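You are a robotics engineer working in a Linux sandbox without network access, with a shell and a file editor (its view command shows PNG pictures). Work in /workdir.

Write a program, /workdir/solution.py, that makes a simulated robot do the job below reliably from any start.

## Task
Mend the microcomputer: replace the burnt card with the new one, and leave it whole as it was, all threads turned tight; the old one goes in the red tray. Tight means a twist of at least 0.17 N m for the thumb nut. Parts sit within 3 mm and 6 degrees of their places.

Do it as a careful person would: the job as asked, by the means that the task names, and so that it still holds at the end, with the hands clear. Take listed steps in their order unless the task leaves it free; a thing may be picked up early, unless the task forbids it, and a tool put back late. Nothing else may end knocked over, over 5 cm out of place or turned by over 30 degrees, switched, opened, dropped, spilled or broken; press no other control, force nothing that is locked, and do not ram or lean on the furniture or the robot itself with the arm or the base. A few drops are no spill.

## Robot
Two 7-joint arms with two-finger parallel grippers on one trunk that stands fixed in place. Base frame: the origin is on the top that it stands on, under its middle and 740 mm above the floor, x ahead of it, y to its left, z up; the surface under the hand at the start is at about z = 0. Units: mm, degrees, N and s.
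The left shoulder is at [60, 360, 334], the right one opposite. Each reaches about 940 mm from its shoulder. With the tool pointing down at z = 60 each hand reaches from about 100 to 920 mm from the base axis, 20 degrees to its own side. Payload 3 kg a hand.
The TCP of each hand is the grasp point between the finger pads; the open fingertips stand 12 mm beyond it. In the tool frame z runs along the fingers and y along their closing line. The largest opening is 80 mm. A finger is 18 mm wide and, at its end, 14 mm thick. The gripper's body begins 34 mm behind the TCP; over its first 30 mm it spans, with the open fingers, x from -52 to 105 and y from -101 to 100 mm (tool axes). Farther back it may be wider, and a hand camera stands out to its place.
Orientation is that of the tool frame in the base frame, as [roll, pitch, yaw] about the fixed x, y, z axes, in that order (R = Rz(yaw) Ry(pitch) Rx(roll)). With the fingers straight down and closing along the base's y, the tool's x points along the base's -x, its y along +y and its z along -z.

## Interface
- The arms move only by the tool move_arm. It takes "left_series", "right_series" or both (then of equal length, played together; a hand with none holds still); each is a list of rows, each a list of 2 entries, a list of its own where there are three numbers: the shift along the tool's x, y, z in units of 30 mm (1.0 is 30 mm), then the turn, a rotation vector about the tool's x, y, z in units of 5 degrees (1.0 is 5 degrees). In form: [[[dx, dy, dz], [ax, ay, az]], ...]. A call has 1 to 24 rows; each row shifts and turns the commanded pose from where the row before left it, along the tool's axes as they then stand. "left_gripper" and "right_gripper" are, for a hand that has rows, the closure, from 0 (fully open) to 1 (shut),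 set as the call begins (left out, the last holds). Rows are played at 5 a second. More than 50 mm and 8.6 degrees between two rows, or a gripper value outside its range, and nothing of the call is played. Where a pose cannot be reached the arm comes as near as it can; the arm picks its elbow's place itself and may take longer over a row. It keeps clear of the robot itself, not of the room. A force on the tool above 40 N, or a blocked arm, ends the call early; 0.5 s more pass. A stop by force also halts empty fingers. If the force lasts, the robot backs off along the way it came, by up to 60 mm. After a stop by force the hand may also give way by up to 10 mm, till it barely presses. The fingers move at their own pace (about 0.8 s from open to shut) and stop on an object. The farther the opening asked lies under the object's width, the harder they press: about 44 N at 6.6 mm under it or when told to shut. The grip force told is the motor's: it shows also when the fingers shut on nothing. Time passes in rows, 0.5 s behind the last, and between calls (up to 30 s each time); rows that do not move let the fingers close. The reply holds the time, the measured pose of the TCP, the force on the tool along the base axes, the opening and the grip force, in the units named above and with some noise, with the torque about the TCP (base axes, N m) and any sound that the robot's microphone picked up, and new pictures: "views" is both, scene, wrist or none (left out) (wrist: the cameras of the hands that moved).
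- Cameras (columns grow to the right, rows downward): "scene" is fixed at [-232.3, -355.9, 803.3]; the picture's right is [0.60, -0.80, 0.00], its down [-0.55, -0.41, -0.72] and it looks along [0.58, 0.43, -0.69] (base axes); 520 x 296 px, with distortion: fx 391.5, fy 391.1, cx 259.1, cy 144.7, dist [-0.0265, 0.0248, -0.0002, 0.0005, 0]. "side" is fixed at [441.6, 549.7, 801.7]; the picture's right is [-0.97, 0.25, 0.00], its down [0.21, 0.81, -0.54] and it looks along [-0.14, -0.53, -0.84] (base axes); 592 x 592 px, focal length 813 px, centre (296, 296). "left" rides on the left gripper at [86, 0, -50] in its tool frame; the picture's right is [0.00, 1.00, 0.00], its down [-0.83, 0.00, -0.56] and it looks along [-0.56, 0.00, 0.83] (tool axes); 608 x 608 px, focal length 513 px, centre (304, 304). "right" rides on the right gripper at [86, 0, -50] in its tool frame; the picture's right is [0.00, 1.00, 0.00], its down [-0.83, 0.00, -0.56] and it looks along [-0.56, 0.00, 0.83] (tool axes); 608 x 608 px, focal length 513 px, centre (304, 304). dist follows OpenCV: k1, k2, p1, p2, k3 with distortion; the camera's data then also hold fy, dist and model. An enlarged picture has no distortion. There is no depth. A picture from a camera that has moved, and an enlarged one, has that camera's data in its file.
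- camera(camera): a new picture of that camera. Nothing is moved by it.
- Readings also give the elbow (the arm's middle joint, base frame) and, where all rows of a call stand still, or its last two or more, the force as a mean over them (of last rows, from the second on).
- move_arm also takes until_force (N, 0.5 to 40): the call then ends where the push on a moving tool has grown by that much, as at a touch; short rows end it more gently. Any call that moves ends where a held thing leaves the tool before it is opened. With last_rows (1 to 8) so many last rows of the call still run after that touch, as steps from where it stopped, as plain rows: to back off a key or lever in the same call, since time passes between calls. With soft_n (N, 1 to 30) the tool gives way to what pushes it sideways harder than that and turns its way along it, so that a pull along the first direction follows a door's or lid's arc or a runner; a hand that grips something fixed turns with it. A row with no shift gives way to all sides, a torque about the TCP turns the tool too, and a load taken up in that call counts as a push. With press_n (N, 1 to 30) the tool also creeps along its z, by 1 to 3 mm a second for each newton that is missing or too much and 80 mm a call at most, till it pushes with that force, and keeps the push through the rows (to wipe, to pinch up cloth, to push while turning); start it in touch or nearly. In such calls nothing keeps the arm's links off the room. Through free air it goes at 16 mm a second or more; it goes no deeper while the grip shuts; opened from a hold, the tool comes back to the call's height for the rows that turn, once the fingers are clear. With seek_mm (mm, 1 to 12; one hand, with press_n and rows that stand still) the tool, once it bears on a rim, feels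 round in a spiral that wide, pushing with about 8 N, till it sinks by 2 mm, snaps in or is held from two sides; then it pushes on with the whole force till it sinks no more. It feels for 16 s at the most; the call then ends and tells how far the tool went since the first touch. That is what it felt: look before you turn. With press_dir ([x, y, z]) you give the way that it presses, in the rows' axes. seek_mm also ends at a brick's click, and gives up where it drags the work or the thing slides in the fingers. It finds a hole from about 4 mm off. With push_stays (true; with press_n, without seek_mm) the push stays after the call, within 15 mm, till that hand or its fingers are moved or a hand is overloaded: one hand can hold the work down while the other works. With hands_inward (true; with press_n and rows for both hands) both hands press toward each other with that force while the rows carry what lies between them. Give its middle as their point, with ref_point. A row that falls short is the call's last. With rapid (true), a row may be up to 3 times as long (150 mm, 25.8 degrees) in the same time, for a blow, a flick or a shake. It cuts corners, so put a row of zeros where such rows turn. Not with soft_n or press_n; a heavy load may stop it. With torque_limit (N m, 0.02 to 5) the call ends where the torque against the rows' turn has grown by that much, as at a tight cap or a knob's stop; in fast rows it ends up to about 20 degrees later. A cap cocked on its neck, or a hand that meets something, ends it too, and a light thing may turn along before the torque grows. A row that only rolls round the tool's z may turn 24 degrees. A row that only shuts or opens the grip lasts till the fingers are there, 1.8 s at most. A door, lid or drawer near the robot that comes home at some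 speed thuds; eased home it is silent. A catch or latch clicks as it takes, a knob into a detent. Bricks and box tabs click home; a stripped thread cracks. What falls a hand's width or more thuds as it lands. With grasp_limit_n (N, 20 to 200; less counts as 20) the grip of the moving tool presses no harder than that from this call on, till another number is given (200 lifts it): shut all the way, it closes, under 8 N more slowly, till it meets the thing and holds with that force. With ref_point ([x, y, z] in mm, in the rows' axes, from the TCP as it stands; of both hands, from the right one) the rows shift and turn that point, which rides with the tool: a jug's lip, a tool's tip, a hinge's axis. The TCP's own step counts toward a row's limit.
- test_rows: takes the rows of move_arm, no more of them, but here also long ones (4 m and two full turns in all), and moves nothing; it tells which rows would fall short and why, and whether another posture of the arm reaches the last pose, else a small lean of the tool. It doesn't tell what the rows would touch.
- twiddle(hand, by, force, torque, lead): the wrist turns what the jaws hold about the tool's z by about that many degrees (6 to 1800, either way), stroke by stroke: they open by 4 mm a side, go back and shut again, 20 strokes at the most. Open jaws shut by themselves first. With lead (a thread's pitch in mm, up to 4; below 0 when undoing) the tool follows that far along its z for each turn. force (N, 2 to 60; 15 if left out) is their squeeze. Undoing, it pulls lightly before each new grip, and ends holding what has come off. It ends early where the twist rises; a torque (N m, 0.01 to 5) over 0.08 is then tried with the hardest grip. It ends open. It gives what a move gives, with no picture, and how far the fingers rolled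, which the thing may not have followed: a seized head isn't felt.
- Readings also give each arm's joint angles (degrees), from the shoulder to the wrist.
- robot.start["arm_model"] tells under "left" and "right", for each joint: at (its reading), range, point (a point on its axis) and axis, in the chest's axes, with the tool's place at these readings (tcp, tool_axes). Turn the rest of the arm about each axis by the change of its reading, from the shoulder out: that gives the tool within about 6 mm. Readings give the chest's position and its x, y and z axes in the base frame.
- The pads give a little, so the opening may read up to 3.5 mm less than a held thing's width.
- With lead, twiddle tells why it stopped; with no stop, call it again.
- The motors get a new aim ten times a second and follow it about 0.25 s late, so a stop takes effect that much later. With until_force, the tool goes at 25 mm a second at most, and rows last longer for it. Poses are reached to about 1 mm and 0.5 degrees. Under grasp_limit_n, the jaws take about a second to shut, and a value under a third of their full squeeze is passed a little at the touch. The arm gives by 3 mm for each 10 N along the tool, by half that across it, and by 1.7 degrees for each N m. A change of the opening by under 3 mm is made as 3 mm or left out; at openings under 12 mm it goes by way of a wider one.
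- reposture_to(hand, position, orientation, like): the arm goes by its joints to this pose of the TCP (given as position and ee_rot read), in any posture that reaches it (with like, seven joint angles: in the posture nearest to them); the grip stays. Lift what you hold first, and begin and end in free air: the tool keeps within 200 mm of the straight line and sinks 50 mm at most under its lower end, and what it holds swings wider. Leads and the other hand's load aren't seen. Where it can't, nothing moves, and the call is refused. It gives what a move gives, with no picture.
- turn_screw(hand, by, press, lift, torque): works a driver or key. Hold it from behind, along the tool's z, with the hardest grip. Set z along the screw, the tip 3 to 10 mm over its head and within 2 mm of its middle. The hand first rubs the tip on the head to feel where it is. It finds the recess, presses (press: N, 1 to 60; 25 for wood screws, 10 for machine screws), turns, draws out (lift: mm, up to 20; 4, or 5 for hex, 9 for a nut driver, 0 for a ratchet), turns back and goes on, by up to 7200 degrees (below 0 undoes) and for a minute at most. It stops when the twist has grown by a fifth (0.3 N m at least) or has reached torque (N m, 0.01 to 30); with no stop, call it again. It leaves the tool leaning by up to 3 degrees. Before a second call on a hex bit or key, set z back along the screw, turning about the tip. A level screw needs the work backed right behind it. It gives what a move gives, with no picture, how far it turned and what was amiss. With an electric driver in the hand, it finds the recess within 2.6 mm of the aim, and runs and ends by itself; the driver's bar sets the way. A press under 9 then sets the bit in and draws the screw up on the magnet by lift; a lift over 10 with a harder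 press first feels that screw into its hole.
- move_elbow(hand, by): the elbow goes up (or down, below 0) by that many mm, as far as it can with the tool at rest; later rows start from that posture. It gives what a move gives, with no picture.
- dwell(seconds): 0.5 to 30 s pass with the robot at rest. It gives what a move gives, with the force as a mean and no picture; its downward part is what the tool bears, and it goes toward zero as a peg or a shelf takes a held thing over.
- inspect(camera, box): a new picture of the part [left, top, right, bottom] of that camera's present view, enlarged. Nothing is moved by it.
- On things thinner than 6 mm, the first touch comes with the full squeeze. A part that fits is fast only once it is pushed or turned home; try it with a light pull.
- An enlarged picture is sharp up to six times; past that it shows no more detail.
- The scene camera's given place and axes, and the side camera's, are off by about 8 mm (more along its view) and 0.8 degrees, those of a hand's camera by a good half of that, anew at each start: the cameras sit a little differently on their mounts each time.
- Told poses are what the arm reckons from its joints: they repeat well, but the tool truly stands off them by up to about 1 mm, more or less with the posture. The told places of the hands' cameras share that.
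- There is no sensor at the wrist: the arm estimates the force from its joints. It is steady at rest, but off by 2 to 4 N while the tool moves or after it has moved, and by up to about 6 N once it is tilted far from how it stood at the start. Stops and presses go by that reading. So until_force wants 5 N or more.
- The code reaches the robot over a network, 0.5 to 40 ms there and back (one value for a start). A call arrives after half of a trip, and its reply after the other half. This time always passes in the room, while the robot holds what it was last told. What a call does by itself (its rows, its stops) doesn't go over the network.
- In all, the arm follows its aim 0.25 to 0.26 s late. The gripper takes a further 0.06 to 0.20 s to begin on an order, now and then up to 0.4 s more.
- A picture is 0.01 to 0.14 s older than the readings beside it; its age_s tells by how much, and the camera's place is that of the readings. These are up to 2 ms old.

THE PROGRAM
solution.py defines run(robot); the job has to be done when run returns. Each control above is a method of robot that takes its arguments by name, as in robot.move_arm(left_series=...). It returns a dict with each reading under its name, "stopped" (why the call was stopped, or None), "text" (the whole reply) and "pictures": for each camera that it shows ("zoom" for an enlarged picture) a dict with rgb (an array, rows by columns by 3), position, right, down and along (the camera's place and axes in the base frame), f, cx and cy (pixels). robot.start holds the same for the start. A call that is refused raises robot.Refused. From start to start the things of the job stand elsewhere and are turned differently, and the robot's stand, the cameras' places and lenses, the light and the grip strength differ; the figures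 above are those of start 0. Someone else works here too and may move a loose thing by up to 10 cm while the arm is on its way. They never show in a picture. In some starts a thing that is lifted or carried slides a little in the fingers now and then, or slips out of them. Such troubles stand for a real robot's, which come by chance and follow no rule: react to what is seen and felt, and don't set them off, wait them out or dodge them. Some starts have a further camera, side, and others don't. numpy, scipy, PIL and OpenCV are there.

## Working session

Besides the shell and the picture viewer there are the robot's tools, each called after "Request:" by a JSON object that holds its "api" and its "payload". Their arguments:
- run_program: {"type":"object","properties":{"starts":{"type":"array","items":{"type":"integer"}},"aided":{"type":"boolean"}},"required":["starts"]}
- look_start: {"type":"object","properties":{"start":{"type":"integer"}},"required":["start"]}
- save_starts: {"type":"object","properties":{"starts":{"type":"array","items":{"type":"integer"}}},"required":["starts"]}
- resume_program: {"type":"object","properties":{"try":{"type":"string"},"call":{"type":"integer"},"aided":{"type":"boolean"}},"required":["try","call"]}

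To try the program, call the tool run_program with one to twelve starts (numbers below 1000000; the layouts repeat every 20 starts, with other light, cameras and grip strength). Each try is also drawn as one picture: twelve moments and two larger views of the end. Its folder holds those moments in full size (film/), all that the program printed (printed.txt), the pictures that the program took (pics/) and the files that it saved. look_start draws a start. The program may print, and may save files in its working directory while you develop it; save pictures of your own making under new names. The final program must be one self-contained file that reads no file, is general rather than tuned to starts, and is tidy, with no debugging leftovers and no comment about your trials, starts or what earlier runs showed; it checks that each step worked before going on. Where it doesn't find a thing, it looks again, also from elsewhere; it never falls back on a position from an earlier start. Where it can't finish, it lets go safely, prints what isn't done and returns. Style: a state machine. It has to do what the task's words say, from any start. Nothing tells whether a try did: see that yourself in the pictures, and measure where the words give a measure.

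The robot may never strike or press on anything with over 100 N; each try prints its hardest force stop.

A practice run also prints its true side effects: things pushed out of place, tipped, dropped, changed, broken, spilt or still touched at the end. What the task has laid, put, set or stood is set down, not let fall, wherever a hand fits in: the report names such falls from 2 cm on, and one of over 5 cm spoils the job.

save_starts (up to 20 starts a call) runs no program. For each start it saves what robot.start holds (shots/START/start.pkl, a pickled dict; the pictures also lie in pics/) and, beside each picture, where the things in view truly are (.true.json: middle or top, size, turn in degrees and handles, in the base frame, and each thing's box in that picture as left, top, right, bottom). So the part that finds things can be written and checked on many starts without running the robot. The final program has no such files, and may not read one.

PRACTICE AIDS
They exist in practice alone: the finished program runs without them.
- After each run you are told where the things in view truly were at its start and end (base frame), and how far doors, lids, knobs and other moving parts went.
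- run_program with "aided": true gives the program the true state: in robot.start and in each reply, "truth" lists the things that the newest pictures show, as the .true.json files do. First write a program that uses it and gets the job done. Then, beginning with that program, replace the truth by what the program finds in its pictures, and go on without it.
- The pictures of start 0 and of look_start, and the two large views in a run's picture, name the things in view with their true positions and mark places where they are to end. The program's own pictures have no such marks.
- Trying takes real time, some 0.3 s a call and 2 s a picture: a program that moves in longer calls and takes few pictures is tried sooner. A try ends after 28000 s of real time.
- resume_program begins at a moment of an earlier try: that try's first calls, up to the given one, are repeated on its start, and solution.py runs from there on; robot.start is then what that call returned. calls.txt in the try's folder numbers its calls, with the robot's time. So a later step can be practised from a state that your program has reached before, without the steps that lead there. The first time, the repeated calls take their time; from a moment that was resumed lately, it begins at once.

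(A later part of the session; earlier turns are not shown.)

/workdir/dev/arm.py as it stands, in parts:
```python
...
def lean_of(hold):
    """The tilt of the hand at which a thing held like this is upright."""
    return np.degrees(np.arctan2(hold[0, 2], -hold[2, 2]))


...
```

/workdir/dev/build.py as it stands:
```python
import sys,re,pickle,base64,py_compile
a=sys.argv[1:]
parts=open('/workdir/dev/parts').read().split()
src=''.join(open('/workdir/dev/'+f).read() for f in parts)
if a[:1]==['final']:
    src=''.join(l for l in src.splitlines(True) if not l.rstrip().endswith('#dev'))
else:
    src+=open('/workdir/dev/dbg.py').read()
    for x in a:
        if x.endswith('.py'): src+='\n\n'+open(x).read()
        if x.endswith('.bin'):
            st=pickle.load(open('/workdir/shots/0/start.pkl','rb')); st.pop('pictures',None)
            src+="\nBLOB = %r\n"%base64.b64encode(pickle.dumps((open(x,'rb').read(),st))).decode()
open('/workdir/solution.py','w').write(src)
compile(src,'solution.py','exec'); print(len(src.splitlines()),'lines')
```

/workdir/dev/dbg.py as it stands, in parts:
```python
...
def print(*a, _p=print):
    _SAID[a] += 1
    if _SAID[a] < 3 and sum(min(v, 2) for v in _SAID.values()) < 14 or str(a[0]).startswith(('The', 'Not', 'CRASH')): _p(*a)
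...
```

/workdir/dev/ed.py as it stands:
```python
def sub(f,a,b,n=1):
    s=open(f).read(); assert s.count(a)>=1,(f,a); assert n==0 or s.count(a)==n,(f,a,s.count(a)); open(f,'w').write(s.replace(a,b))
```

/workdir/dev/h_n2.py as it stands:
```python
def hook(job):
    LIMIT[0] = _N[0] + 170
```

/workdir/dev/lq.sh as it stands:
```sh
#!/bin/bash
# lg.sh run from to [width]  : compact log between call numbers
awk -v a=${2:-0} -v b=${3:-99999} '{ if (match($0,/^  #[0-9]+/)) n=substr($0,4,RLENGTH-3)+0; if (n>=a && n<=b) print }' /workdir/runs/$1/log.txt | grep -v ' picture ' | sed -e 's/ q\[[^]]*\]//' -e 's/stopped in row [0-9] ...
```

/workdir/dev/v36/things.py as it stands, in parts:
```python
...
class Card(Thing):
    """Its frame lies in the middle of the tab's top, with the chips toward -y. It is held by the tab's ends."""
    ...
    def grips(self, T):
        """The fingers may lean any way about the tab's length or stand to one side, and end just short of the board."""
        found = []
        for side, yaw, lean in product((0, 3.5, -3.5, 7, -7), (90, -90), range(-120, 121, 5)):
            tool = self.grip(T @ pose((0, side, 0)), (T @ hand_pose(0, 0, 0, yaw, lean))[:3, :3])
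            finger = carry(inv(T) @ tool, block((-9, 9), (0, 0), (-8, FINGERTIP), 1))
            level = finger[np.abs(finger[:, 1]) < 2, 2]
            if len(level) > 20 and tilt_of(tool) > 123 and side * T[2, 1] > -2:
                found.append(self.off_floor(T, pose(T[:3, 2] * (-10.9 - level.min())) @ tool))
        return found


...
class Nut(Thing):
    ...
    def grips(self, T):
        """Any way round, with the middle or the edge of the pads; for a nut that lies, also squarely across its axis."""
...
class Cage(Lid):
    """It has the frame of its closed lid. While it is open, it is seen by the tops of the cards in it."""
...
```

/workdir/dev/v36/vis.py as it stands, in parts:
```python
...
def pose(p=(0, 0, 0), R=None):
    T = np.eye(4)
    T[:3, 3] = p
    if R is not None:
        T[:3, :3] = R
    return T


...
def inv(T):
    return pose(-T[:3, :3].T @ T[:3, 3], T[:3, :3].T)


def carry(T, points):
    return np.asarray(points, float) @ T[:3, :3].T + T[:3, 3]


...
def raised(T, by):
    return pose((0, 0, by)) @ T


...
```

```bash
cd /workdir/dev; grep -E "TROUBLE|STATE|SABOT|drag [lr]|pinch [lr]|grip [lr]|spot \[|^ *hold|examine" ../runs/039_start6/log.txt | cut -c1-150
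```

```text
STATE put the new card in its slot call 256
    examine new card [263.52  21.5  117.  ] 1.29 [309.46 10.50 91.89 | 18.68 47.82 16.20]
    grip right 86.2 tight 85 [311.35 11.10 93.69 | 131.36 9.14 -84.03]
    pinch right 76.5 worst 75 20 [311.80 10.58 100.33 | 180.00 18.00 2.13]
    spot [340.00 260.00 0.00 | 0.00 0.00 -150.00]
    examine new card [336.57 259.83  67.22] 1.38 [362.25 193.54 4.06 | 90.05 -0.56 53.85]
    grip left 69.4 tight 4 [359.57 195.41 17.03 | 179.12 -50.04 144.52]
    hold [-9.42 -0.18 10.57 | -110.23 1.14 89.88] lean -69.8 share 0.74
    spot [340.00 276.00 0.00 | 0.00 0.00 -30.00]
    examine new card [337.21 276.69   4.02] 1.35 [344.19 273.00 3.10 | 90.46 -1.15 59.78]
    grip right 95.6 tight 0 [340.24 275.06 17.20 | -178.80 15.45 -29.90]
    hold [2.10 0.38 12.67 | -104.57 0.31 -90.08] lean 75.4 share 0.85
    spot [340.00 276.00 0.00 | 0.00 0.00 150.00]
    examine new card [331.75 279.55   3.82] 1.49 [340.59 276.49 3.56 | 90.65 0.25 61.17]
    grip left 68.2 tight 3 [337.86 278.03 16.80 | -179.61 -50.65 150.86]
    hold [-10.48 0.00 11.40 | -109.64 -0.65 89.76] lean -70.4 share 0.77
    spot [324.00 292.00 0.00 | 0.00 0.00 -30.00]
    examine new card [322.47 292.91   3.65] 1.38 [329.45 289.13 3.10 | 90.46 -1.06 60.70]
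    grip right 95.0 tight 0 [323.93 292.02 17.54 | -178.86 20.46 -28.91]
    hold [7.31 -0.66 11.17 | -110.01 -0.34 -90.07] lean 70.0 share 0.85
    spot [340.00 292.00 0.00 | 0.00 0.00 150.00]
    examine new card [336.44 296.1    4.11] 1.4 [343.13 292.10 4.18 | 90.41 1.23 59.94]
    grip left 78.3 tight 13 [340.45 293.83 17.47 | -178.07 -50.39 148.45]
    hold [-10.77 0.50 11.04 | -109.76 -0.69 89.42] lean -70.2 share 0.75
    spot [324.00 292.00 0.00 | 0.00 0.00 -30.00]
    examine new card [323.46 292.36   4.17] 1.43 [330.16 288.54 3.31 | 90.39 -1.06 60.88]
    grip right 94.6 tight 0 [324.61 291.42 17.53 | -178.87 20.39 -28.73]
```

```bash
cd /workdir/dev; grep -n -A14 -B6 "lean -69.8\|lean -70.4" ../runs/039_start6/log.txt | cut -c1-190 | grep -v "in hand" | head -40; grep -B22 "lean -69.8" ../runs/039_start6/log.txt | cut -c1-150
```

```text
75:    hold [-9.42 -0.18 10.57 | -110.23 1.14 89.88] lean -69.8 share 0.74
76-    TRUE new card [330.7 214.2  47.3] err [-0.3 -0.8 -0.7] yaw 53.7/139.0 tilt 90.4/90
77-    spot [340.00 276.00 0.00 | 0.00 0.00 -30.00]
78-  #297 t548.9 L travel<touch_bench<put_down p[339.4 276.3 58.8] y-29.9 F[0.1, -0.7, 0.9] T-0.02 w35.0 q[33, 6, -14, 161, -4, 32, -7] 
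79-  #298 t550.0 L go<descend<travel p[340.0 275.8 47.4] y-29.9 F[0.9, -1.4, -0.2] T0.03 w35.0 q[33, 8, -14, 161, -3, 30, -7] 
80-  #299 t551.4 L feel<lower<touch_bench p[339.7 275.9 28.4] y-29.9 F[0.1, 0.3, -0.1] T0.02 w34.8 q[32, 13, -13, 160, -1, 26, -9] 
81-  #300 t554.1 L feel<lower<touch_bench p[339.7 275.4 17.2] y-29.9 F[0.5, -0.8, 0.1] T-0.04 w34.8 q[34, 15, -13, 159, 0, 24, -10] stopped in row 11 (left hand): the force on the tool chang
82-    TRUE new card [313.9 290.3   4. ] err [-0.1 -0.7 -1. ] yaw 59.8/-119.0 tilt 90.0/90
83-  #301 t555.0 L open<release<put_down p[339.7 275.6 17.2] y-30.0 F[0.1, -1.2, 0.4] T-0.09 w49.8 q[33, 15, -13, 159, 1, 24, -11] 
84-  #302 t556.2 L go<release<put_down p[352.9 268.4 59.1] y-29.9 F[0.0, 0.0, -0.4] T-0.27 w49.8 q[34, 7, -15, 158, -2, 33, -8] 
85-  #303 t557.4 L go<rise<travel p[353.2 268.3 150.4] y-29.9 F[0.1, -0.7, -0.4] T-0.29 w49.8 q[33, -10, -15, 159, -8, 51, -5] 
86-  #304 t558.7 L travel<views_of<locate p[361.3 234.5 150.2] y-60.3 F[-0.8, -0.1, 0.7] T-0.06 w80.0 q[37, -8, -11, 157, -16, 49, -20] 
87-  #305 t559.4 L go<travel<views_of p[361.7 235.6 145.6] y-59.8 F[-0.6, -1.0, 0.6] T0.05 w80.0 q[37, -8, -11, 157, -16, 48, -20] 
88-  #306 picture {'camera': 'left'}
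89-  #307 t560.2 L go<rise<travel p[361.5 235.7 149.9] y-59.8 F[-0.6, -0.9, 0.0] T-0.17 w80.0 q[37, -8, -11, 157, -16, 49, -20] 
--
184:    hold [-10.48 0.00 11.40 | -109.64 -0.65 89.76] lean -70.4 share 0.77
185-    TRUE new card [307.3 293.2  47.7] err [ 0.3  0.2 -1.3] yaw 61.6/-33.0 tilt 90.4/90
186-    spot [324.00 292.00 0.00 | 0.00 0.00 -30.00]
187-  #353 t654.8 L travel<touch_bench<put_down p[323.5 291.4 59.1] y-30.1 F[-0.6, 0.3, 1.1] T-0.05 w34.8 q[32, 3, -16, 165, -6, 30, -7] 
188-  #354 t655.9 L go<descend<travel p[324.6 292.7 49.2] y-30.0 F[-1.0, -0.6, 0.7] T0.02 w34.8 q[32, 6, -16, 164, -5, 28, -8] 
189-  #355 t657.5 L feel<lower<touch_bench p[324.4 291.6 28.2] y-30.0 F[-0.3, -0.9, 0.7] T0.08 w34.8 q[32, 11, -14, 164, -3, 23, -9] 
190-  #356 t660.5 L feel<lower<touch_bench p[324.2 291.9 17.9] y-29.9 F[-1.0, -1.1, 1.0] T-0.03 w34.8 q[31, 14, -13, 163, -2, 22, -9] stopped in row 12 (left hand): the force on the tool cha
191-    TRUE new card [299.  306.2   3.7] err [-0.   0.2 -1.3] yaw 60.5/-160.0 tilt 90.2/90
192-  #357 t661.4 L open<release<put_down p[324.2 292.0 17.9] y-29.9 F[-1.4, -0.8, 0.6] T-0.04 w49.6 q[31, 14, -13, 163, -1, 22, -10] 
193-  #358 t662.5 L go<release<put_down p[337.2 284.6 60.8] y-29.9 F[-0.7, 0.2, 0.5] T-0.25 w49.6 q[32, 4, -15, 162, -5, 31, -7] 
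194-  #359 t663.9 L go<rise<travel p[336.6 284.4 149.7] y-29.9 F[1.1, -0.8, -0.1] T-0.23 w49.6 q[30, -14, -14, 163, -9, 50, -5] 
195-  #360 t665.2 L travel<views_of<locate p[346.6 250.5 149.5] y-60.4 F[-0.8, -0.7, 1.5] T-0.17 w79.6 q[35, -12, -10, 161, -18, 48, -20] 
196-  #361 t665.9 L go<travel<views_of p[347.1 251.8 145.9] y-59.8 F[-1.5, -1.2, 1.3] T-0.08 w79.6 q[35, -11, -10, 161, -18, 48, -20] 
197-  #362 picture {'camera': 'left'}
198-  #363 t666.6 L go<rise<travel p[346.8 251.4 149.9] y-59.8 F[-1.0, -1.6, 0.4] T-0.25 w79.6 q[35, -12, -10, 161, -17, 48, -20] 
  #295 t546.5 L feel<lift<take p[354.8 196.5 60.3] y-36.0 F[0.1, -0.4, -0.2] T-0.14 w35.0 q[39, 10, -9, 153, -1, 36, -3] 
  #296 picture {'camera': 'left'}
    in hand [-9.47 -0.17 10.60 | -110.18 1.14 89.85] share 0.72
    in hand [-8.66 -1.34 9.56 | -119.87 1.07 89.88] share 0.55
    in hand [-8.93 -1.66 9.87 | -117.78 1.52 89.41] share 0.55
    in hand [-6.11 0.18 5.15 | -123.71 -1.77 91.21] share 0.49
    in hand [-8.77 -1.46 9.68 | -119.18 1.22 89.70] share 0.55
    in hand [-8.67 -1.44 9.59 | -119.73 1.03 89.92] share 0.55
    in hand [-8.47 -1.09 9.40 | -120.78 1.01 89.98] share 0.55
    in hand [-6.03 0.27 5.00 | -123.80 -1.96 91.28] share 0.50
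    in hand [-9.42 -0.18 10.57 | -110.23 1.14 89.88] share 0.74
    in hand [-9.40 -0.20 10.56 | -110.26 1.16 89.89] share 0.72
    in hand [-9.46 -0.16 10.59 | -110.18 1.13 89.85] share 0.72
    in hand [-9.42 -0.18 10.57 | -110.24 1.15 89.87] share 0.74
    in hand [-9.41 -0.19 10.56 | -110.26 1.14 89.89] share 0.72
    in hand [-9.86 -0.46 10.81 | -109.80 1.42 90.12] share 0.72
    in hand [-9.33 -0.31 10.51 | -110.38 1.20 90.04] share 0.72
    in hand [-9.51 -0.16 10.62 | -110.13 1.12 89.85] share 0.68
    in hand [-13.65 -1.23 13.34 | -105.77 0.39 91.50] share 0.42
    in hand [-13.47 -0.72 13.24 | -105.63 0.55 90.91] share 0.36
    in hand [-9.42 -0.18 10.57 | -110.23 1.14 89.88] share 0.74
    in hand [-9.33 -0.31 10.50 | -110.39 1.19 90.05] share 0.70
    hold [-9.42 -0.18 10.57 | -110.23 1.14 89.88] lean -69.8 share 0.74
```

```bash
cd /workdir/dev; sed -n 36,54p ../runs/039_start6/log.txt | cut -c1-420
```

```text
    examine new card [336.57 259.83  67.22] 1.38 [362.25 193.54 4.06 | 90.05 -0.56 53.85]
    TRUE new card [334.  214.2   4.1] err [ 1.   1.2 -0.9] yaw 53.8/145.0 tilt 90.0/90
    grip left 69.4 tight 4 [359.57 195.41 17.03 | 179.12 -50.04 144.52]
  #283 t519.4 R travel<withdraw<use p[277.7 -9.6 359.4] y88.7 F[-1.0, 2.0, -1.8] T0.15 w80.0 q[64, -25, -6, 140, -2, 64, -28] 
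  #284 t522.0 R swing<stand_by<withdraw p[440.0 -359.6 399.4] y0.2 F[-0.3, 1.4, -0.8] T0.19 w80.0 q[0, -32, 0, 140, 0, 72, 0] 
  #285 t525.3 R swing<stand_by<withdraw p[110.9 -947.4 399.4] y-85.2 F[1.2, 2.1, -0.6] T0.08 w80.0 q[-86, 5, 1, 102, 0, 72, 0] 
  #286 t528.6 L swing<use<take p[440.5 359.6 400.4] y-0.1 F[-1.0, -0.5, -0.4] T0.01 w79.8 q[0, -32, 0, 140, 0, 72, 0] 
  #287 t531.0 L swing<use<take p[280.0 -10.2 360.1] y-90.6 F[-0.5, -0.3, -1.2] T0.01 w79.8 q[58, -21, 0, 137, 0, 64, -31] 
  #288 t534.8 L travel<take<fetch p[385.9 174.8 149.5] y-36.2 F[-1.4, -0.6, 2.5] T-0.24 w49.8 q[39, 19, -7, 124, -1, 87, -4] 
  #289 t536.6 L go<travel<take p[387.8 174.4 45.2] y-36.1 F[-0.2, -0.3, 1.7] T-0.1 w49.8 q[39, 32, -8, 122, 0, 75, -5] 
  #290 picture {'camera': 'left'}
    refit new card [360.76 192.96 3.01 | 90.10 -0.69 54.05] share 0.82 [0.94]
    TRUE new card [332.4 213.5   3.1] err [-0.6  0.5 -1.9] yaw 54.0/145.0 tilt 90.1/90
  #291 t538.0 L go<approach<grasp p[364.8 189.5 50.7] y-36.0 F[-0.8, -1.2, 0.1] T-0.16 w49.8 q[39, 13, -9, 151, 0, 35, -4] 
  #292 t539.8 L feel<approach<grasp p[357.6 195.6 23.2] y-36.0 F[0.6, -1.2, 0.3] T0.02 w49.8 q[39, 18, -8, 151, 0, 30, -5] 
  #293 t541.3 L feel<approach<grasp p[355.7 196.7 16.7] y-36.1 F[-0.1, 0.2, 1.0] T0.01 w49.8 q[38, 19, -7, 151, 0, 30, -5] 
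  #294 t542.4 L shut<grasp<take p[355.8 196.5 16.8] y-36.0 F[0.1, 0.0, 0.2] T0.0 w35.0 q[39, 19, -8, 151, 0, 30, -5] 
  #295 t546.5 L feel<lift<take p[354.8 196.5 60.3] y-36.0 F[0.1, -0.4, -0.2] T-0.14 w35.0 q[39, 10, -9, 153, -1, 36, -3] 
  #296 picture {'camera': 'left'}
```

```bash
cd /workdir/dev; ./py <<'EOF'
from ed import sub
sub('things.py', '''end just short of the board."""
        found = []
''', '''end just short of the board."""
        found, T = [], raised(T, max(-carry(T, self.cloud)[:, 2].min(), 0))
''')
EOF
./py <<'EOF'
from lib import *
c=Card('c',Cage('cage'))
for z in (2,3,4,4.5,5,6):
  for tl in (86,88,90,92,94):
    T=pose((360,193,z),Rot.from_euler('xyz',(tl,-0.7,54),degrees=True).as_matrix())
    g=c.grips(T); l=sorted({round(lean_of(inv(x)@T)) for x in g})
    print(z,tl,len(g),l[0],[x for x in l if abs(x)<75])
EOF
```

```text
2 86 48 -120 [-70, -65, -60, -55, -50, -45, -40, -35, -30, 30, 35, 40, 45, 50, 55, 60, 65, 70]
2 88 44 -120 [-70, -65, -60, -55, -50, -45, -40, -35, 35, 40, 45, 50, 55, 60, 65, 70]
2 90 42 -120 [-70, -65, -60, -55, -50, -45, -40, -35, 35, 40, 45, 50, 55, 60, 65, 70]
2 92 42 -120 [-70, -65, -60, -55, -50, -45, -40, 40, 45, 50, 55, 60, 65, 70]
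2 94 44 -120 [-70, -65, -60, -55, -50, -45, -40, 40, 45, 50, 55, 60, 65, 70]
3 86 48 -120 [-70, -65, -60, -55, -50, -45, -40, -35, -30, 30, 35, 40, 45, 50, 55, 60, 65, 70]
3 88 44 -120 [-70, -65, -60, -55, -50, -45, -40, -35, 35, 40, 45, 50, 55, 60, 65, 70]
3 90 42 -120 [-70, -65, -60, -55, -50, -45, -40, -35, 35, 40, 45, 50, 55, 60, 65, 70]
3 92 42 -120 [-70, -65, -60, -55, -50, -45, -40, 40, 45, 50, 55, 60, 65, 70]
3 94 44 -120 [-70, -65, -60, -55, -50, -45, -40, 40, 45, 50, 55, 60, 65, 70]
4 86 48 -120 [-70, -65, -60, -55, -50, -45, -40, -35, -30, 30, 35, 40, 45, 50, 55, 60, 65, 70]
4 88 44 -120 [-70, -65, -60, -55, -50, -45, -40, -35, 35, 40, 45, 50, 55, 60, 65, 70]
4 90 42 -120 [-70, -65, -60, -55, -50, -45, -40, -35, 35, 40, 45, 50, 55, 60, 65, 70]
4 92 42 -120 [-70, -65, -60, -55, -50, -45, -40, 40, 45, 50, 55, 60, 65, 70]
4 94 44 -120 [-70, -65, -60, -55, -50, -45, -40, 40, 45, 50, 55, 60, 65, 70]
4.5 86 48 -120 [-70, -65, -60, -55, -50, -45, -40, -35, -30, 30, 35, 40, 45, 50, 55, 60, 65, 70]
4.5 88 44 -120 [-70, -65, -60, -55, -50, -45, -40, -35, 35, 40, 45, 50, 55, 60, 65, 70]
4.5 90 42 -120 [-70, -65, -60, -55, -50, -45, -40, -35, 35, 40, 45, 50, 55, 60, 65, 70]
4.5 92 42 -120 [-70, -65, -60, -55, -50, -45, -40, 40, 45, 50, 55, 60, 65, 70]
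4.5 94 44 -120 [-70, -65, -60, -55, -50, -45, -40, 40, 45, 50, 55, 60, 65, 70]
5 86 48 -120 [-70, -65, -60, -55, -50, -45, -40, -35, -30, 30, 35, 40, 45, 50, 55, 60, 65, 70]
5 88 44 -120 [-70, -65, -60, -55, -50, -45, -40, -35, 35, 40, 45, 50, 55, 60, 65, 70]
5 90 42 -120 [-70, -65, -60, -55, -50, -45, -40, -35, 35, 40, 45, 50, 55, 60, 65, 70]
5 92 42 -120 [-70, -65, -60, -55, -50, -45, -40, 40, 45, 50, 55, 60, 65, 70]
5 94 44 -120 [-70, -65, -60, -55, -50, -45, -40, 40, 45, 50, 55, 60, 65, 70]
6 86 48 -120 [-70, -65, -60, -55, -50, -45, -40, -35, -30, 30, 35, 40, 45, 50, 55, 60, 65, 70]
6 88 44 -120 [-70, -65, -60, -55, -50, -45, -40, -35, 35, 40, 45, 50, 55, 60, 65, 70]
6 90 42 -120 [-70, -65, -60, -55, -50, -45, -40, -35, 35, 40, 45, 50, 55, 60, 65, 70]
6 92 42 -120 [-70, -65, -60, -55, -50, -45, -40, 40, 45, 50, 55, 60, 65, 70]
6 94 44 -120 [-70, -65, -60, -55, -50, -45, -40, 40, 45, 50, 55, 60, 65, 70]
```

```bash
cd /workdir/dev; sed -i 's/+ 170/+ 130/' h_n2.py; python build.py ../runs/038_start6/state_0256.bin h_n2.py
```

```text
2339 lines
```

Request:
{"api": "resume_program", "payload": {"try": "038_start6", "call": 256, "aided": true}}

```text
start 6: the program ran to its end; ended at 684 s after 130 calls; force stops 0; side effects: none; picture: runs/040_start6/film.png
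truly, at the start (base frame, mm): cage lid middle [280.0, -10.0, 115.0], turned -90.0 degrees; new card middle [157.0, 144.0, 41.0], turned -77.0 degrees; thumb nut middle [280.0, 62.0, 114.0], turned -90.0 degrees; thumb nut middle [280.0, -82.0, 114.0], turned -90.0 degrees; leaflet middle [602.0, -51.0, 133.0], turned -102.0 degrees; leaflet middle [640.0, -520.0, 133.0], turned -90.0 degrees; white rig board middle [423.0, -360.0, 11.0], turned -88.0 degrees; red rig board middle [333.0, -360.0, 11.0], turned -93.0 degrees; card cage middle [280.0, -10.0, 58.0], turned -90.0 degrees; red tray middle [324.0, -213.0, 13.0], turned -89.0 degrees; rig base middle [355.0, -520.0, 48.0], turned -90.0 degrees
truly, at the end (base frame, mm): cage lid middle [279.0, -10.0, 115.0], turned -92.0 degrees; program card middle [278.0, -24.0, 66.0], turned -91.0 degrees; thumb nut middle [276.0, 197.0, 9.0], turned -37.0 degrees; thumb nut middle [277.0, -82.0, 118.0], turned 157.0 degrees; burnt card middle [321.0, -215.0, 7.0], turned -112.0 degrees; card cage middle [279.0, -10.0, 58.0], turned -91.0 degrees; red tray middle [323.0, -211.0, 13.0], turned -90.0 degrees; card stand middle [158.0, 144.0, 22.0], turned -77.0 degrees; red rig board middle [333.0, -360.0, 11.0], turned -93.0 degrees; leaflet middle [603.0, -51.0, 133.0], turned -102.0 degrees; white rig board middle [423.0, -360.0, 11.0], turned -88.0 degrees; black cartridge middle [270.0, -976.0, 9.0], turned -84.0 degrees; brass thumb nut middle [259.0, -491.0, 9.0], turned -90.0 degrees; pink chip case middle [267.0, -1054.0, 10.0], turned -95.0 degrees; white kit box left side middle [158.0, -1132.0, 2.0], turned to 0.0 degrees (shut 90.0, open 0.0); white kit box left front ear middle [60.0, -1132.0, 2.0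], turned to -0.0 degrees (shut 90.0, open 0.0)
truly, parts that move: white kit box left side turns from 90 (shut) to 0 (open) degrees: 0 at the start, 0 to 0 on the way, 0 at the end; white kit box left front ear turns from 90 (shut) to 0 (open) degrees: -0 at the start, -0 to -0 on the way, -0 at the end
CRASH RuntimeError('call limit')
```

```bash
cd /workdir/dev; grep -E "TROUBLE|STATE|SABOT|drag [lr]|pinch [lr]|grip [lr]|spot \[|^ *hold|examine" ../runs/040_start6/log.txt | cut -c1-150; python build.py ../runs/038_start17/state_0419.bin h_n2.py
```

```text
STATE put the new card in its slot call 256
    examine new card [263.52  21.5  117.  ] 1.25 [309.57 10.50 91.89 | 18.84 47.87 16.29]
    grip right 86.1 tight 83 [311.44 13.67 94.32 | 132.12 -0.78 -72.85]
    pinch right 76.1 worst 73 20 [311.87 10.58 100.36 | 180.00 18.00 2.09]
    spot [340.00 260.00 0.00 | 0.00 0.00 -150.00]
    examine new card [336.1  259.78  67.54] 1.36 [358.93 199.42 4.06 | 90.33 -0.07 55.29]
    grip left 77.1 tight 13 [356.81 200.88 16.68 | 179.89 -50.33 145.37]
    hold [-12.20 0.19 7.63 | -139.53 -0.21 90.38] lean -40.5 share 0.77
    spot [324.00 260.00 0.00 | 0.00 0.00 -120.00]
    hold [-11.49 -0.75 4.80 | -175.42 -0.17 90.00] lean -4.6 share 0.92
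    hold [-11.52 -0.39 4.89 | -175.23 0.02 89.92] lean -4.8 share 0.75
STATE press the new card home call 316
STATE put the lid on call 323
    grip left 0.2 tight 0 [452.26 308.50 17.57 | -180.00 0.00 120.04]
    grip left 0.2 tight 0 [452.26 308.50 17.57 | -180.00 0.00 120.04]
    hold [0.19 -0.03 15.08 | 179.72 0.05 89.80] lean 0.3 share 0.99
    hold [0.38 -0.43 15.05 | 179.78 0.20 89.83] lean 0.2 share 0.99
STATE put the lid on call 345
STATE set the right nut on its stud call 345
    grip left 0.6 tight 0 [401.50 178.95 18.79 | 180.00 0.00 105.00]
    hold [-1.12 -0.12 2.24 | 178.23 -0.13 89.96] lean 1.8 share 0.98
    hold [-0.96 -0.08 1.67 | 178.70 0.31 89.91] lean 1.3 share 0.93
STATE tighten the right nut call 365
2339 lines
```

Request:
{"api": "resume_program", "payload": {"try": "038_start17", "call": 419, "aided": true}}

```text
start 17: the program ran to its end; ended at 1116 s after 130 calls; force stops 1, the hardest at 40 N; side effects: cage lid is still touched; picture: runs/041_start17/film.png
truly, at the start (base frame, mm): cage lid middle [230.0, 40.0, 115.0], turned -90.0 degrees; processor card middle [230.0, 82.0, 66.0], turned -90.0 degrees; new card middle [313.0, 206.0, 41.0], turned -126.0 degrees; program card middle [230.0, 26.0, 66.0], turned -90.0 degrees; thumb nut middle [230.0, 112.0, 114.0], turned -90.0 degrees; thumb nut middle [230.0, -32.0, 114.0], turned -90.0 degrees; burnt card middle [230.0, 54.0, 66.0], turned -90.0 degrees; red tray top [305.0, -158.0, 4.0], turned 111.0 degrees; leaflet middle [553.0, 69.0, 133.0], turned -94.0 degrees; white rig board middle [373.0, -310.0, 11.0], turned -88.0 degrees; red tray middle [305.0, -158.0, 13.0], turned -69.0 degrees; card stand middle [313.0, 207.0, 22.0], turned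 -126.0 degrees; leaflet middle [590.0, -470.0, 133.0], turned -90.0 degrees; red rig board middle [283.0, -310.0, 11.0], turned -93.0 degrees
truly, at the end (base frame, mm): cage lid middle [484.0, 485.0, 52.0], turned -90.0 degrees; processor card middle [228.0, 84.0, 66.0], turned -89.0 degrees; new card middle [229.0, 56.0, 66.0], turned -89.0 degrees; program card middle [229.0, 28.0, 66.0], turned -89.0 degrees; serial card middle [230.0, 0.0, 66.0], turned -89.0 degrees; thumb nut middle [325.0, 309.0, 9.0], turned -44.0 degrees; thumb nut middle [116.0, -124.0, 9.0], turned -134.0 degrees; burnt card middle [302.0, -150.0, 7.0], turned 102.0 degrees; red tray top [305.0, -158.0, 4.0], turned 111.0 degrees; card stand middle [313.0, 207.0, 22.0], turned -126.0 degrees; teal t-shirt middle [255.0, 740.0, 24.0], its own corners (two of the hem, then the upper outer ends) [[271.0, 731.0, 28.0], [63.0, 774.0, 2.0], [185.0, 842.0, 1.0], [266.0, 838.0, 69.0]], the middle of its top edge [187.0, 893.0, 24.0], 21% lying open; black cartridge middle [220.0, -926.0, 9.0], turned -84.0 degrees; pink chip case middle [217.0, -1004.0, 10.0], turned -95.0 degrees; leaflet middle [553.0, 69.0, 133.0], turned -94.0 degrees; white kit box left side middle [108.0, -1082.0, 2.0], turned to 0.0 degrees (shut 90.0, open 0.0); white kit box left back ear middle [203.0, -1082.0, 2.0], turned to 0.0 degrees (shut 90.0, open 0.0)
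truly, parts that move: white kit box left side turns from 90 (shut) to 0 (open) degrees: 0 at the start, 0 to 0 on the way, 0 at the end; white kit box left back ear turns from 90 (shut) to 0 (open) degrees: 0 at the start, 0 to 0 on the way, 0 at the end
press the new card home: the new card has not snapped in
CRASH RuntimeError('call limit')
```

```bash
cd /workdir/dev; grep -E "TROUBLE|STATE|SABOT|drag [lr]|pinch [lr]|grip [lr]|spot \[|^ *hold|examine" ../runs/041_start17/log.txt | cut -c1-150
```

```text
STATE put the new card in its slot call 419
    examine new card [260.55 110.86 117.  ] 1.01 [330.77 50.03 4.21 | 88.32 0.58 -171.81]
  #424 t874.8 R travel<views_of<places_to_examine p[311.1 68.4 289.4] y140.4 F[-1.4, 0.8, 0.3] T0.05 w80.0 q[74, -6, -14, 132, -1, 53, -79] stops so f
  #426 t877.4 R travel<views_of<places_to_examine p[311.4 154.1 289.8] y219.9 F[-0.6, 0.0, 1.2] T-0.05 w80.0 q[73, 6, -9, 116, 1, 57, -156] stops so f
    examine new card [340.57 -13.84   6.44] 1.34 [340.34 -24.07 4.10 | 90.41 -1.10 7.60]
    drag left 22.1 [322.34 9.02 25.51 | 180.00 20.00 10.00] [340.55 99.26 25.51 | 180.00 20.00 55.00]
    examine new card [370.32  93.43   4.  ] 1.39 [377.49 89.47 4.15 | 89.68 -0.80 52.13]
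    grip left 107.8 tight 3 [378.32 88.64 16.92 | 179.18 -14.68 142.34]
    hold [-1.14 -0.47 12.40 | -105.34 -0.29 91.08] lean -74.7 share 0.82
    spot [340.00 388.00 0.00 | 0.00 0.00 0.00]
    examine new card [330.43 387.67   3.53] 1.44 [337.86 387.50 3.23 | 90.38 -0.23 89.37]
    grip left 66.0 tight 0 [335.30 387.50 16.78 | 179.64 -50.38 179.64]
    hold [-11.94 -0.97 6.17 | -140.20 1.40 89.30] lean -39.8 share 0.83
    spot [340.00 388.00 0.00 | 0.00 0.00 180.00]
    hold [-10.39 0.97 3.88 | -175.87 0.04 89.29] lean -4.1 share 0.84
    hold [-11.29 0.05 3.80 | -175.38 0.10 89.45] lean -4.6 share 0.79
STATE press the new card home call 505
TROUBLE press the new card home the new card has not snapped in
STATE press the new card home call 513
STATE put the lid on call 532
    grip left 1.0 tight 0 [484.46 484.13 17.40 | -180.00 0.00 89.87]
    grip left 1.0 tight 0 [484.46 484.13 17.40 | -180.00 0.00 89.87]
    hold [0.76 -0.03 15.03 | 179.99 -0.42 89.94] lean 0.0 share 1.00
```

```bash
cd /workdir/dev; ./lq.sh 041_start17 498 533 170 | grep -v -E "travel|rise" | head -30; cat vis.py
```

```text
#499 t1034.8 L go<descend<insert p[228.1 65.8 154.3] y-89.1 F[-0.1, 0.7, 1.3] T0.0 w34.9 
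hold [-11.29 0.05 3.80 | -175.38 0.10 89.45] lean -4.6 share 0.79
TRUE new card [228.4  54.6 116.3] err [ 0.4 -0.4 -0.7] yaw 1.5/-89.0 tilt 0.5/0
#502 t1037.2 L go<settle<insert p[228.9 66.2 150.4] y-89.1 F[-0.2, 0.6, 1.7] T0.22 w34.9 
#503 t1037.9 L go<settle<insert p[228.9 66.1 147.5] y-89.1 F[-0.4, 0.7, 1.9] T0.14 w34.9 
#504 t1038.7 L go<settle<insert p[228.7 65.8 145.2] y-89.1 F[0.0, 0.7, 2.2] T0.06 w34.9 
#505 t1044.0 L feel<insert p[228.8 66.4 102.8] y-89.1 F[-1.7, -2.4, -0.3] T0.04 w34.9 heard: snap |  | TOUCH
STATE press the new card home call 505
#506 t1046.5 L seat p[228.9 66.3 102.5] y-89.2 F[-9.3, 3.1, 29.5] T0.03 w34.9 
#507 t1047.7 L seat p[228.8 66.4 102.5] y-89.2 F[-1.9, -1.8, 3.6] T0.11 w34.9 
TRUE new card [229.   54.8  64.7] err [ 0.  -1.2 -1.3] yaw 1.4/-89.0 tilt 0.0/0
#508 t1048.8 L open<release<seat p[229.4 67.7 101.4] y-89.1 F[-1.0, -1.0, 1.2] T0.03 w49.9 
#509 t1050.0 L go<release<seat p[228.6 71.2 146.7] y-89.1 F[-0.5, -1.0, 0.1] T0.0 w49.9 
seated False [0.03 0.26 0.26 | 0 0.12 -0] 1.0
TRUE new card [228.9  55.5  65.9] err [-0.1 -0.5 -0.1] yaw 1.5/-89.0 tilt 0.1/0
TROUBLE press the new card home the new card has not snapped in
#513 t1054.9 L feel<back_off p[230.2 40.1 210.6] y-88.7 F[-1.3, 0.8, 0.6] T-0.15 w49.9 
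STATE press the new card home call 513
#515 t1058.6 L swing<stand_by<withdraw p[439.1 360.5 399.9] y0.0 F[-1.2, -1.0, 0.2] T-0.04 w49.9 
#516 t1061.9 L swing<stand_by<withdraw p[110.7 947.6 399.9] y85.1 F[0.3, 1.2, 0.7] T0.0 w49.9 
#517 t1065.8 R swing<use<see_cage p[439.7 -360.2 400.3] y-0.2 F[-0.6, 0.1, 0.2] T-0.07 w80.0 
#518 t1068.5 R swing<use<see_cage p[229.1 41.6 359.7] y91.5 F[0.0, -0.3, 2.2] T0.06 w80.0 
TRUE new card [227.9  56.3  65.6] err [-1.1  0.3 -0.4] yaw 1.6/-89.0 tilt 0.0/0
#521 t1072.3 R go<grasp_in_slot<seat p[228.3 56.6 148.2] y91.8 F[0.0, -1.0, 1.5] T-0.2 w49.9 
#522 t1073.2 R go<approach<grasp p[227.2 56.4 137.6] y91.3 F[0.4, -0.4, 1.9] T0.21 w49.9 
#523 t1074.9 R feel<approach<grasp p[228.0 56.4 109.0] y91.8 F[0.0, -0.1, 2.3] T0.17 w49.9 
#524 t1076.5 R feel<approach<grasp p[228.5 56.6 103.7] y91.3 F[-0.7, 0.6, 2.4] T0.11 w49.9 
#525 t1078.1 R shut<grasp<grasp_in_slot p[228.7 56.5 103.7] y91.3 F[-0.3, 0.7, 2.2] T0.12 w34.9 
#526 t1080.6 R seat p[228.8 56.6 103.7] y91.3 F[-4.2, -8.2, 25.6] T0.1 w34.9 
#527 t1081.6 R seat p[228.7 56.6 103.7] y91.3 F[-0.7, -1.4, 7.9] T0.0 w34.9 
from collections import Counter
from contextlib import suppress
from functools import cached_property
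from itertools import product

import cv2
import numpy as np
from scipy.ndimage import maximum_filter1d
from scipy.optimize import least_squares
from scipy.spatial import ConvexHull
from scipy.spatial.transform import Rotation as Rot

UP = np.array([0.0, 0.0, 1.0])


def first(pair):
    return pair[0]


def pose(p=(0, 0, 0), R=None):
    T = np.eye(4)
    T[:3, 3] = p
    if R is not None:
        T[:3, :3] = R
    return T


def turn(axis, degrees):
    return Rot.from_euler(axis, degrees, degrees=True).as_matrix()


def upright(x, y, z, yaw=0.0):
    return pose((x, y, z), turn('z', yaw))


def nudge(v):
    """Pose from three shifts (mm) and a rotation vector (degrees); several poses from rows of them."""
    v = np.asarray(v, float)
    T = np.tile(np.eye(4), v.shape[:-1] + (1, 1))
    T[..., :3, 3], T[..., :3, :3] = v[..., :3], Rot.from_rotvec(np.radians(v[..., 3:])).as_matrix()
    return T


def inv(T):
    return pose(-T[:3, :3].T @ T[:3, 3], T[:3, :3].T)


def carry(T, points):
    return np.asarray(points, float) @ T[:3, :3].T + T[:3, 3]


def yaw_of(T):
    return np.degrees(np.arctan2(T[1, 0], T[0, 0]))


def tilt_of(T):
    return np.degrees(np.arccos(np.clip(T[2, 2], -1, 1)))


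def angle_between(A, B):
    return np.degrees(np.arccos(np.clip((np.trace(A[:3, :3].T @ B[:3, :3]) - 1) / 2, -1, 1)))


def distance(A, B):
    return np.linalg.norm((A - B)[:3, 3])


def wrap(angle, period=360.0):
    return (angle + period / 2) % period - period / 2


def raised(T, by):
    return pose((0, 0, by)) @ T


def drawn_back(T, by):
    """A tool pose moved back along its fingers."""
    return T @ pose((0, 0, -by))


def carry_each(poses, points):
    """The points as each of several poses puts them: (poses, points, 3)."""
    poses = np.asarray(poses)
    return points @ poses[:, :3, :3].transpose(0, 2, 1) + poses[:, None, :3, 3]


def block(xs, ys, zs, step=10.0):
    """Points that fill a box given by three (low, high) pairs."""
    axes = [np.linspace(low, high, int(np.ceil((high - low) / step)) + 1) for low, high in (xs, ys, zs)]
    return np.stack(np.meshgrid(*axes, indexing='ij'), -1).reshape(-1, 3)


def ramp(values, zero, one):
    return np.clip((values - zero) / (one - zero), 0, 1)


class View:
    """A hand camera's picture.

    `mount` corrects the camera's told pose; `screens` are the solids, with their poses,
    that the hand itself puts in front of the camera.
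    """

    def __init__(self, picture, mount, screens):
        self.rgb, self.screens = np.asarray(picture['rgb'], np.float32), screens
        self.f = picture['f']
        self.centre = np.array([picture['cx'], picture['cy']]) - 0.5
        axes = np.column_stack([picture['right'], picture['down'], picture['along']])
        self.told = pose(picture['position'], Rot.from_matrix(axes).as_matrix())
        self.T = self.told if mount is None else self.told @ mount
        self.smooth = cv2.GaussianBlur(self.rgb, (0, 0), 0.6)

    @property
    def eye(self):
        return self.T[:3, 3]

    def pixels(self, local):
        return self.f * local[..., :2] / np.maximum(local[..., 2:], 1e-3) + self.centre

    def project(self, points):
        return self.pixels(carry(inv(self.T), points))

    def shows(self, uv, margin=0):
        h, w = self.rgb.shape[:2]
        return np.all((uv >= margin) & (uv <= np.array([w, h]) - 1 - margin), axis=-1)

    def unhidden(self, points):
        return ~np.any([solid.hides(carry(inv(T), points), carry(inv(T), self.eye)) for solid, T in self.screens], 0)

    @cached_property
    def clear(self):
        """1 at the pixels that no screen covers, else 0."""
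        mask = np.ones(self.rgb.shape[:2], np.float32)
        for solid, T in self.screens:
            cv2.fillConvexPoly(mask, cv2.convexHull(np.int32(self.project(carry(T, solid.corners)))), 0)
        return cv2.erode(mask, np.ones((5, 5), np.uint8))

    def sees(self, uv):
        return self.shows(uv, 2) & (self.sample(self.clear, uv) > 0.5)

    @cached_property
    def hues(self):
        """Red against blue and green against both, as logarithms: these hardly change in shadow."""
        r, g, b = np.moveaxis(np.log(cv2.GaussianBlur(self.rgb, (0, 0), 1.0) + 2), -1, 0)
        return np.dstack([r - b, 2 * g - r - b])

    @cached_property
    def colours(self):
        """How well each pixel answers to some named colours, from 0 to 1."""
        warm, green = np.moveaxis(self.hues, -1, 0)
        grey = cv2.GaussianBlur(self.rgb.mean(2), (0, 0), 1.0) + 5
        around = cv2.morphologyEx(grey, cv2.MORPH_CLOSE, np.ones((self.span(45),) * 2, np.uint8))
        red, dark = ramp(green, -0.3, -0.55) * ramp(warm, 0.6, 0.9), ramp(grey / around, 0.8, 0.55)
        board = ramp(green, 0.25, 0.5) * ramp(green - warm, 0.05, 0.3)
        yellow = ramp(green, 0.28, 0.5) * ramp(warm, 0.45, 0.7) * ramp(green - warm, 0.55, 0.25)
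        tab = cv2.morphologyEx(yellow, cv2.MORPH_OPEN, cv2.getStructuringElement(cv2.MORPH_ELLIPSE, (self.span(5),) * 2))
        return {'yellow': yellow, 'not yellow': 1 - tab, 'red': red, 'not red': 1 - red,
                'green': board, 'not green': 1 - board, 'blue': ramp(warm, -0.45, -0.8),
                'board': np.maximum(board, 0.7 * ramp(grey, 50, 35)),
                'dark': dark * ramp(np.abs(green), 0.5, 0.25), 'not dark': 1 - dark}

    def span(self, size):
        """About how many pixels a length on the bench covers."""
        return int(np.clip(size * self.f / self.eye[2], 3, 300)) | 1

    def on_plane(self, uv, z):
        uv = np.asarray(uv, float)
        rays = np.concatenate([(uv - self.centre) / self.f, np.ones(uv.shape[:-1] + (1,))], -1)
        rays = rays @ self.T[:3, :3].T
        return self.eye + rays * ((z - self.eye[2]) / rays[..., 2:])

    def sample(self, image, uv):
        uv = uv.astype(np.float32)
        return cv2.remap(image, uv[..., 0], uv[..., 1], cv2.INTER_LINEAR, borderMode=cv2.BORDER_REPLICATE)

    def plan(self, image, middle, z, half, cell):
        """The image laid on the level plane z (rows along x, columns along y)."""
        steps = np.arange(-half, half + cell / 2, cell)
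        x, y = np.meshgrid(middle[0] + steps, middle[1] + steps, indexing='ij')
        points = np.stack([x, y, np.full_like(x, z)], -1)
        uv = self.project(points)
        return self.sample(image, uv), self.shows(uv), points


class Edges:
    """Points on a thing's edges, with their directions.

    `side` points across each edge, out of the face that it bounds; `sign` is +1 where
    that face is brighter than what lies beyond, -1 where darker and 0 where unknown.
    """

    def __init__(self, points, side, along, sign=0):
        self.points = np.asarray(points, float).reshape(-1, 3)
        self.side = np.broadcast_to(np.asarray(side, float), self.points.shape)
        self.along = np.broadcast_to(np.asarray(along, float), self.points.shape)
        self.sign = np.broadcast_to(sign, len(self.points))

    def __add__(self, other):
        return Edges(*(np.concatenate([getattr(self, k), getattr(other, k)])
                       for k in ('points', 'side', 'along', 'sign')))

    def where(self, keep):
        return Edges(self.points[keep], self.side[keep], self.along[keep], self.sign[keep])

    def facing_away(self, eye):
        """Keeps the edges whose side wall is hidden from the eye."""
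        return self.where(np.sum((eye - self.points) * self.side, 1) < 0)


def line(a, b, side, sign=0, step=2.0):
    a, b = np.array(a, float), np.array(b, float)
    length = np.linalg.norm(b - a)
    count = max(1, round(length / step))
    return Edges(a + np.outer((np.arange(count) + 0.5) / count, b - a), side, (b - a) / length, sign)


def arc(centre, radius, start=0, end=360, count=36, sign=0, hole=False):
    a = np.radians(start + (end - start) * (np.arange(count) + 0.5) / count)
    out = np.column_stack([np.cos(a), np.sin(a), 0 * a])
    return Edges(np.asarray(centre) + radius * out, -out if hole else out, np.cross(UP, out), sign)


def joined(parts):
    parts = list(parts)
    return sum(parts[1:], parts[0])


class Solid:
    """A convex body."""

    def __init__(self, corners, sign=0):
        self.corners = np.asarray(corners, float)
        hull = ConvexHull(self.corners)
        self.planes = hull.equations
        lines, faces = [], []
        for (i, k), j in np.ndenumerate(hull.neighbors):
            m, n = self.planes[[i, j], :3]
            if i < j and m @ n < 0.9999:
                lines.append(line(*self.corners[np.delete(hull.simplices[i], k)], m + n, sign))
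                faces += [(i, j)] * len(lines[-1].points)
        self.edges, self.faces = joined(lines), np.array(faces)

    def outline(self, eye):
        front = (self.planes @ np.r_[eye, 1] > 0)[self.faces]
        return self.edges.where(front[:, 0] != front[:, 1])

    def hides(self, points, eye):
        """True where the body lies between a point and the eye."""
        start = points @ self.planes[:, :3].T + self.planes[:, 3] + 0.1
        end = self.planes @ np.r_[eye, 1] + 0.1
        share = start / np.where(start == end, 1e-9, start - end)
        enter = np.where(start > 0, np.where(end > 0, np.inf, share), 0).max(-1)
        return enter < np.where((start <= 0) & (end > 0), share, 1).min(-1)


def box(xs, ys, zs, bevel=0.0):
    """A box from three (low, high) pairs, with bevelled edges."""
    corners = np.array([(x, y, z) for x in xs for y in ys for z in zs], float)
    inward = np.sign(corners.mean(0) - corners) * bevel
    return Solid(np.vstack([corners + inward * (1 - axis) for axis in np.eye(3)]) if bevel else corners)


def round_body(rings, sign=0, middle=(0, 0), count=32):
    """A body of revolution from (radius, height) pairs."""
    return Solid(np.vstack([arc((*middle, z), radius, count=count).points for radius, z in rings]), sign)


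class Model:
    """A thing as a camera sees it: the outlines of its solids and the marks on them."""

    def __init__(self, solids, marks=(), screens=()):
        self.solids, self.marks, self.screens = solids, list(marks), list(screens)

    def __call__(self, eye):
        edges = joined([solid.outline(eye) for solid in self.solids] + self.marks)
        hidden = np.any([solid.hides(edges.points, eye) for solid in self.solids + self.screens], 0)
        return edges.where(~hidden)


FINGER = Solid([(x * s, y, z) for s in (-1, 1) for x, y, z in
                ((10.5, -1.5, 13.2), (10.5, 15, 13.2), (10.5, -1.5, -10), (13, 14, -36), (13, 45, -36))])


def match_edges(view, edges, T, reach):
    """Seeks each edge point across its line, up to `reach` pixels from where T puts it."""
    to_camera = inv(view.T) @ T
    uv = view.pixels(carry(to_camera, edges.points))
    along = view.pixels(carry(to_camera, edges.points + 0.1 * edges.along)) - uv
    along /= np.linalg.norm(along, axis=1, keepdims=True) + 1e-12
    normal = along[:, ::-1] * [1, -1]
    outward = view.pixels(carry(to_camera, edges.points + 0.1 * edges.side)) - uv
    normal *= np.where(np.sum(outward * normal, 1) < 0, -1, 1)[:, None]
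    offsets = np.arange(-reach - 1.5, reach + 1.6, 0.5)
    across = uv[:, None] + offsets[None, :, None] * normal[:, None]
    profile = np.mean([view.sample(view.smooth, across + k * along[:, None]) for k in (-1.5, 0, 1.5)], 0)
    fall = (profile[:, :-4] - profile[:, 4:]) / (profile.mean(1, keepdims=True) + 20)
    offsets = offsets[2:-2]
    strength = np.where(edges.sign[:, None] == 0, np.sqrt(np.mean(fall ** 2, 2)),
                        edges.sign[:, None] * fall.mean(2))
    inner = strength[:, 1:-1]
    peak = (inner >= strength[:, :-2]) & (inner > strength[:, 2:]) & (inner > 0.035)
    merit = np.where(peak, np.sqrt(np.abs(inner)) * np.exp(-0.7 * (offsets[1:-1] / reach) ** 2), 0)
    rows, best = np.arange(len(uv)), merit.argmax(1) + 1
    a, b, c = (strength[rows, best + k] for k in (-1, 0, 1))
    shift = offsets[best] + 0.25 * (a - c) / np.minimum(a - 2 * b + c, -1e-6)
    shown = view.shows(uv, 4) & view.unhidden(carry(T, edges.points))
    found = shown & (merit.max(1) > 0)
    return edges.points[found], (uv + shift[:, None] * normal)[found], normal[found], shown.sum()


def misfit(view, match, to_camera):
    points, uv, normal, _ = match
    return np.sum((view.pixels(carry(to_camera, points)) - uv) * normal, 1)


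def fit(views, model, T, slack, reaches=(8, 5, 3, 2)):
    """Moves the pose T till model(eye) lies on the pictures' edges.

    `slack` holds the expected errors of T along and about its own axes (0: fixed).
    Returns the pose and the share of edge points that agree with it.
    """
    slack = np.array(slack, float)
    free = slack > 0

    def posed(x):
        v = np.zeros(6)
        v[free] = x * slack[free]
        return T @ nudge(v)

    x, share = np.zeros(free.sum()), 0.0
    for reach in reaches:
        now = posed(x)
        matches = [match_edges(v, model(carry(inv(now), v.eye)), now, reach) for v in views]
        if sum(len(m[0]) for m in matches) < 12:
            return T, 0.0

        def errors(x):
            return np.concatenate([misfit(v, m, inv(v.T) @ posed(x)) for v, m in zip(views, matches)])

        scale = max(0.4, reach / 4)
        x = least_squares(lambda x: np.r_[softened(errors(x), scale), x], x, max_nfev=15).x
        share = np.sum(np.abs(errors(x)) < 1.0) / sum(m[3] for m in matches)
    return posed(x), share


def softened(errors, scale):
    """Residuals whose squares grow only logarithmically, so that stray edges count little."""
    return np.sign(errors) * np.sqrt(np.log1p((errors / scale) ** 2))
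```

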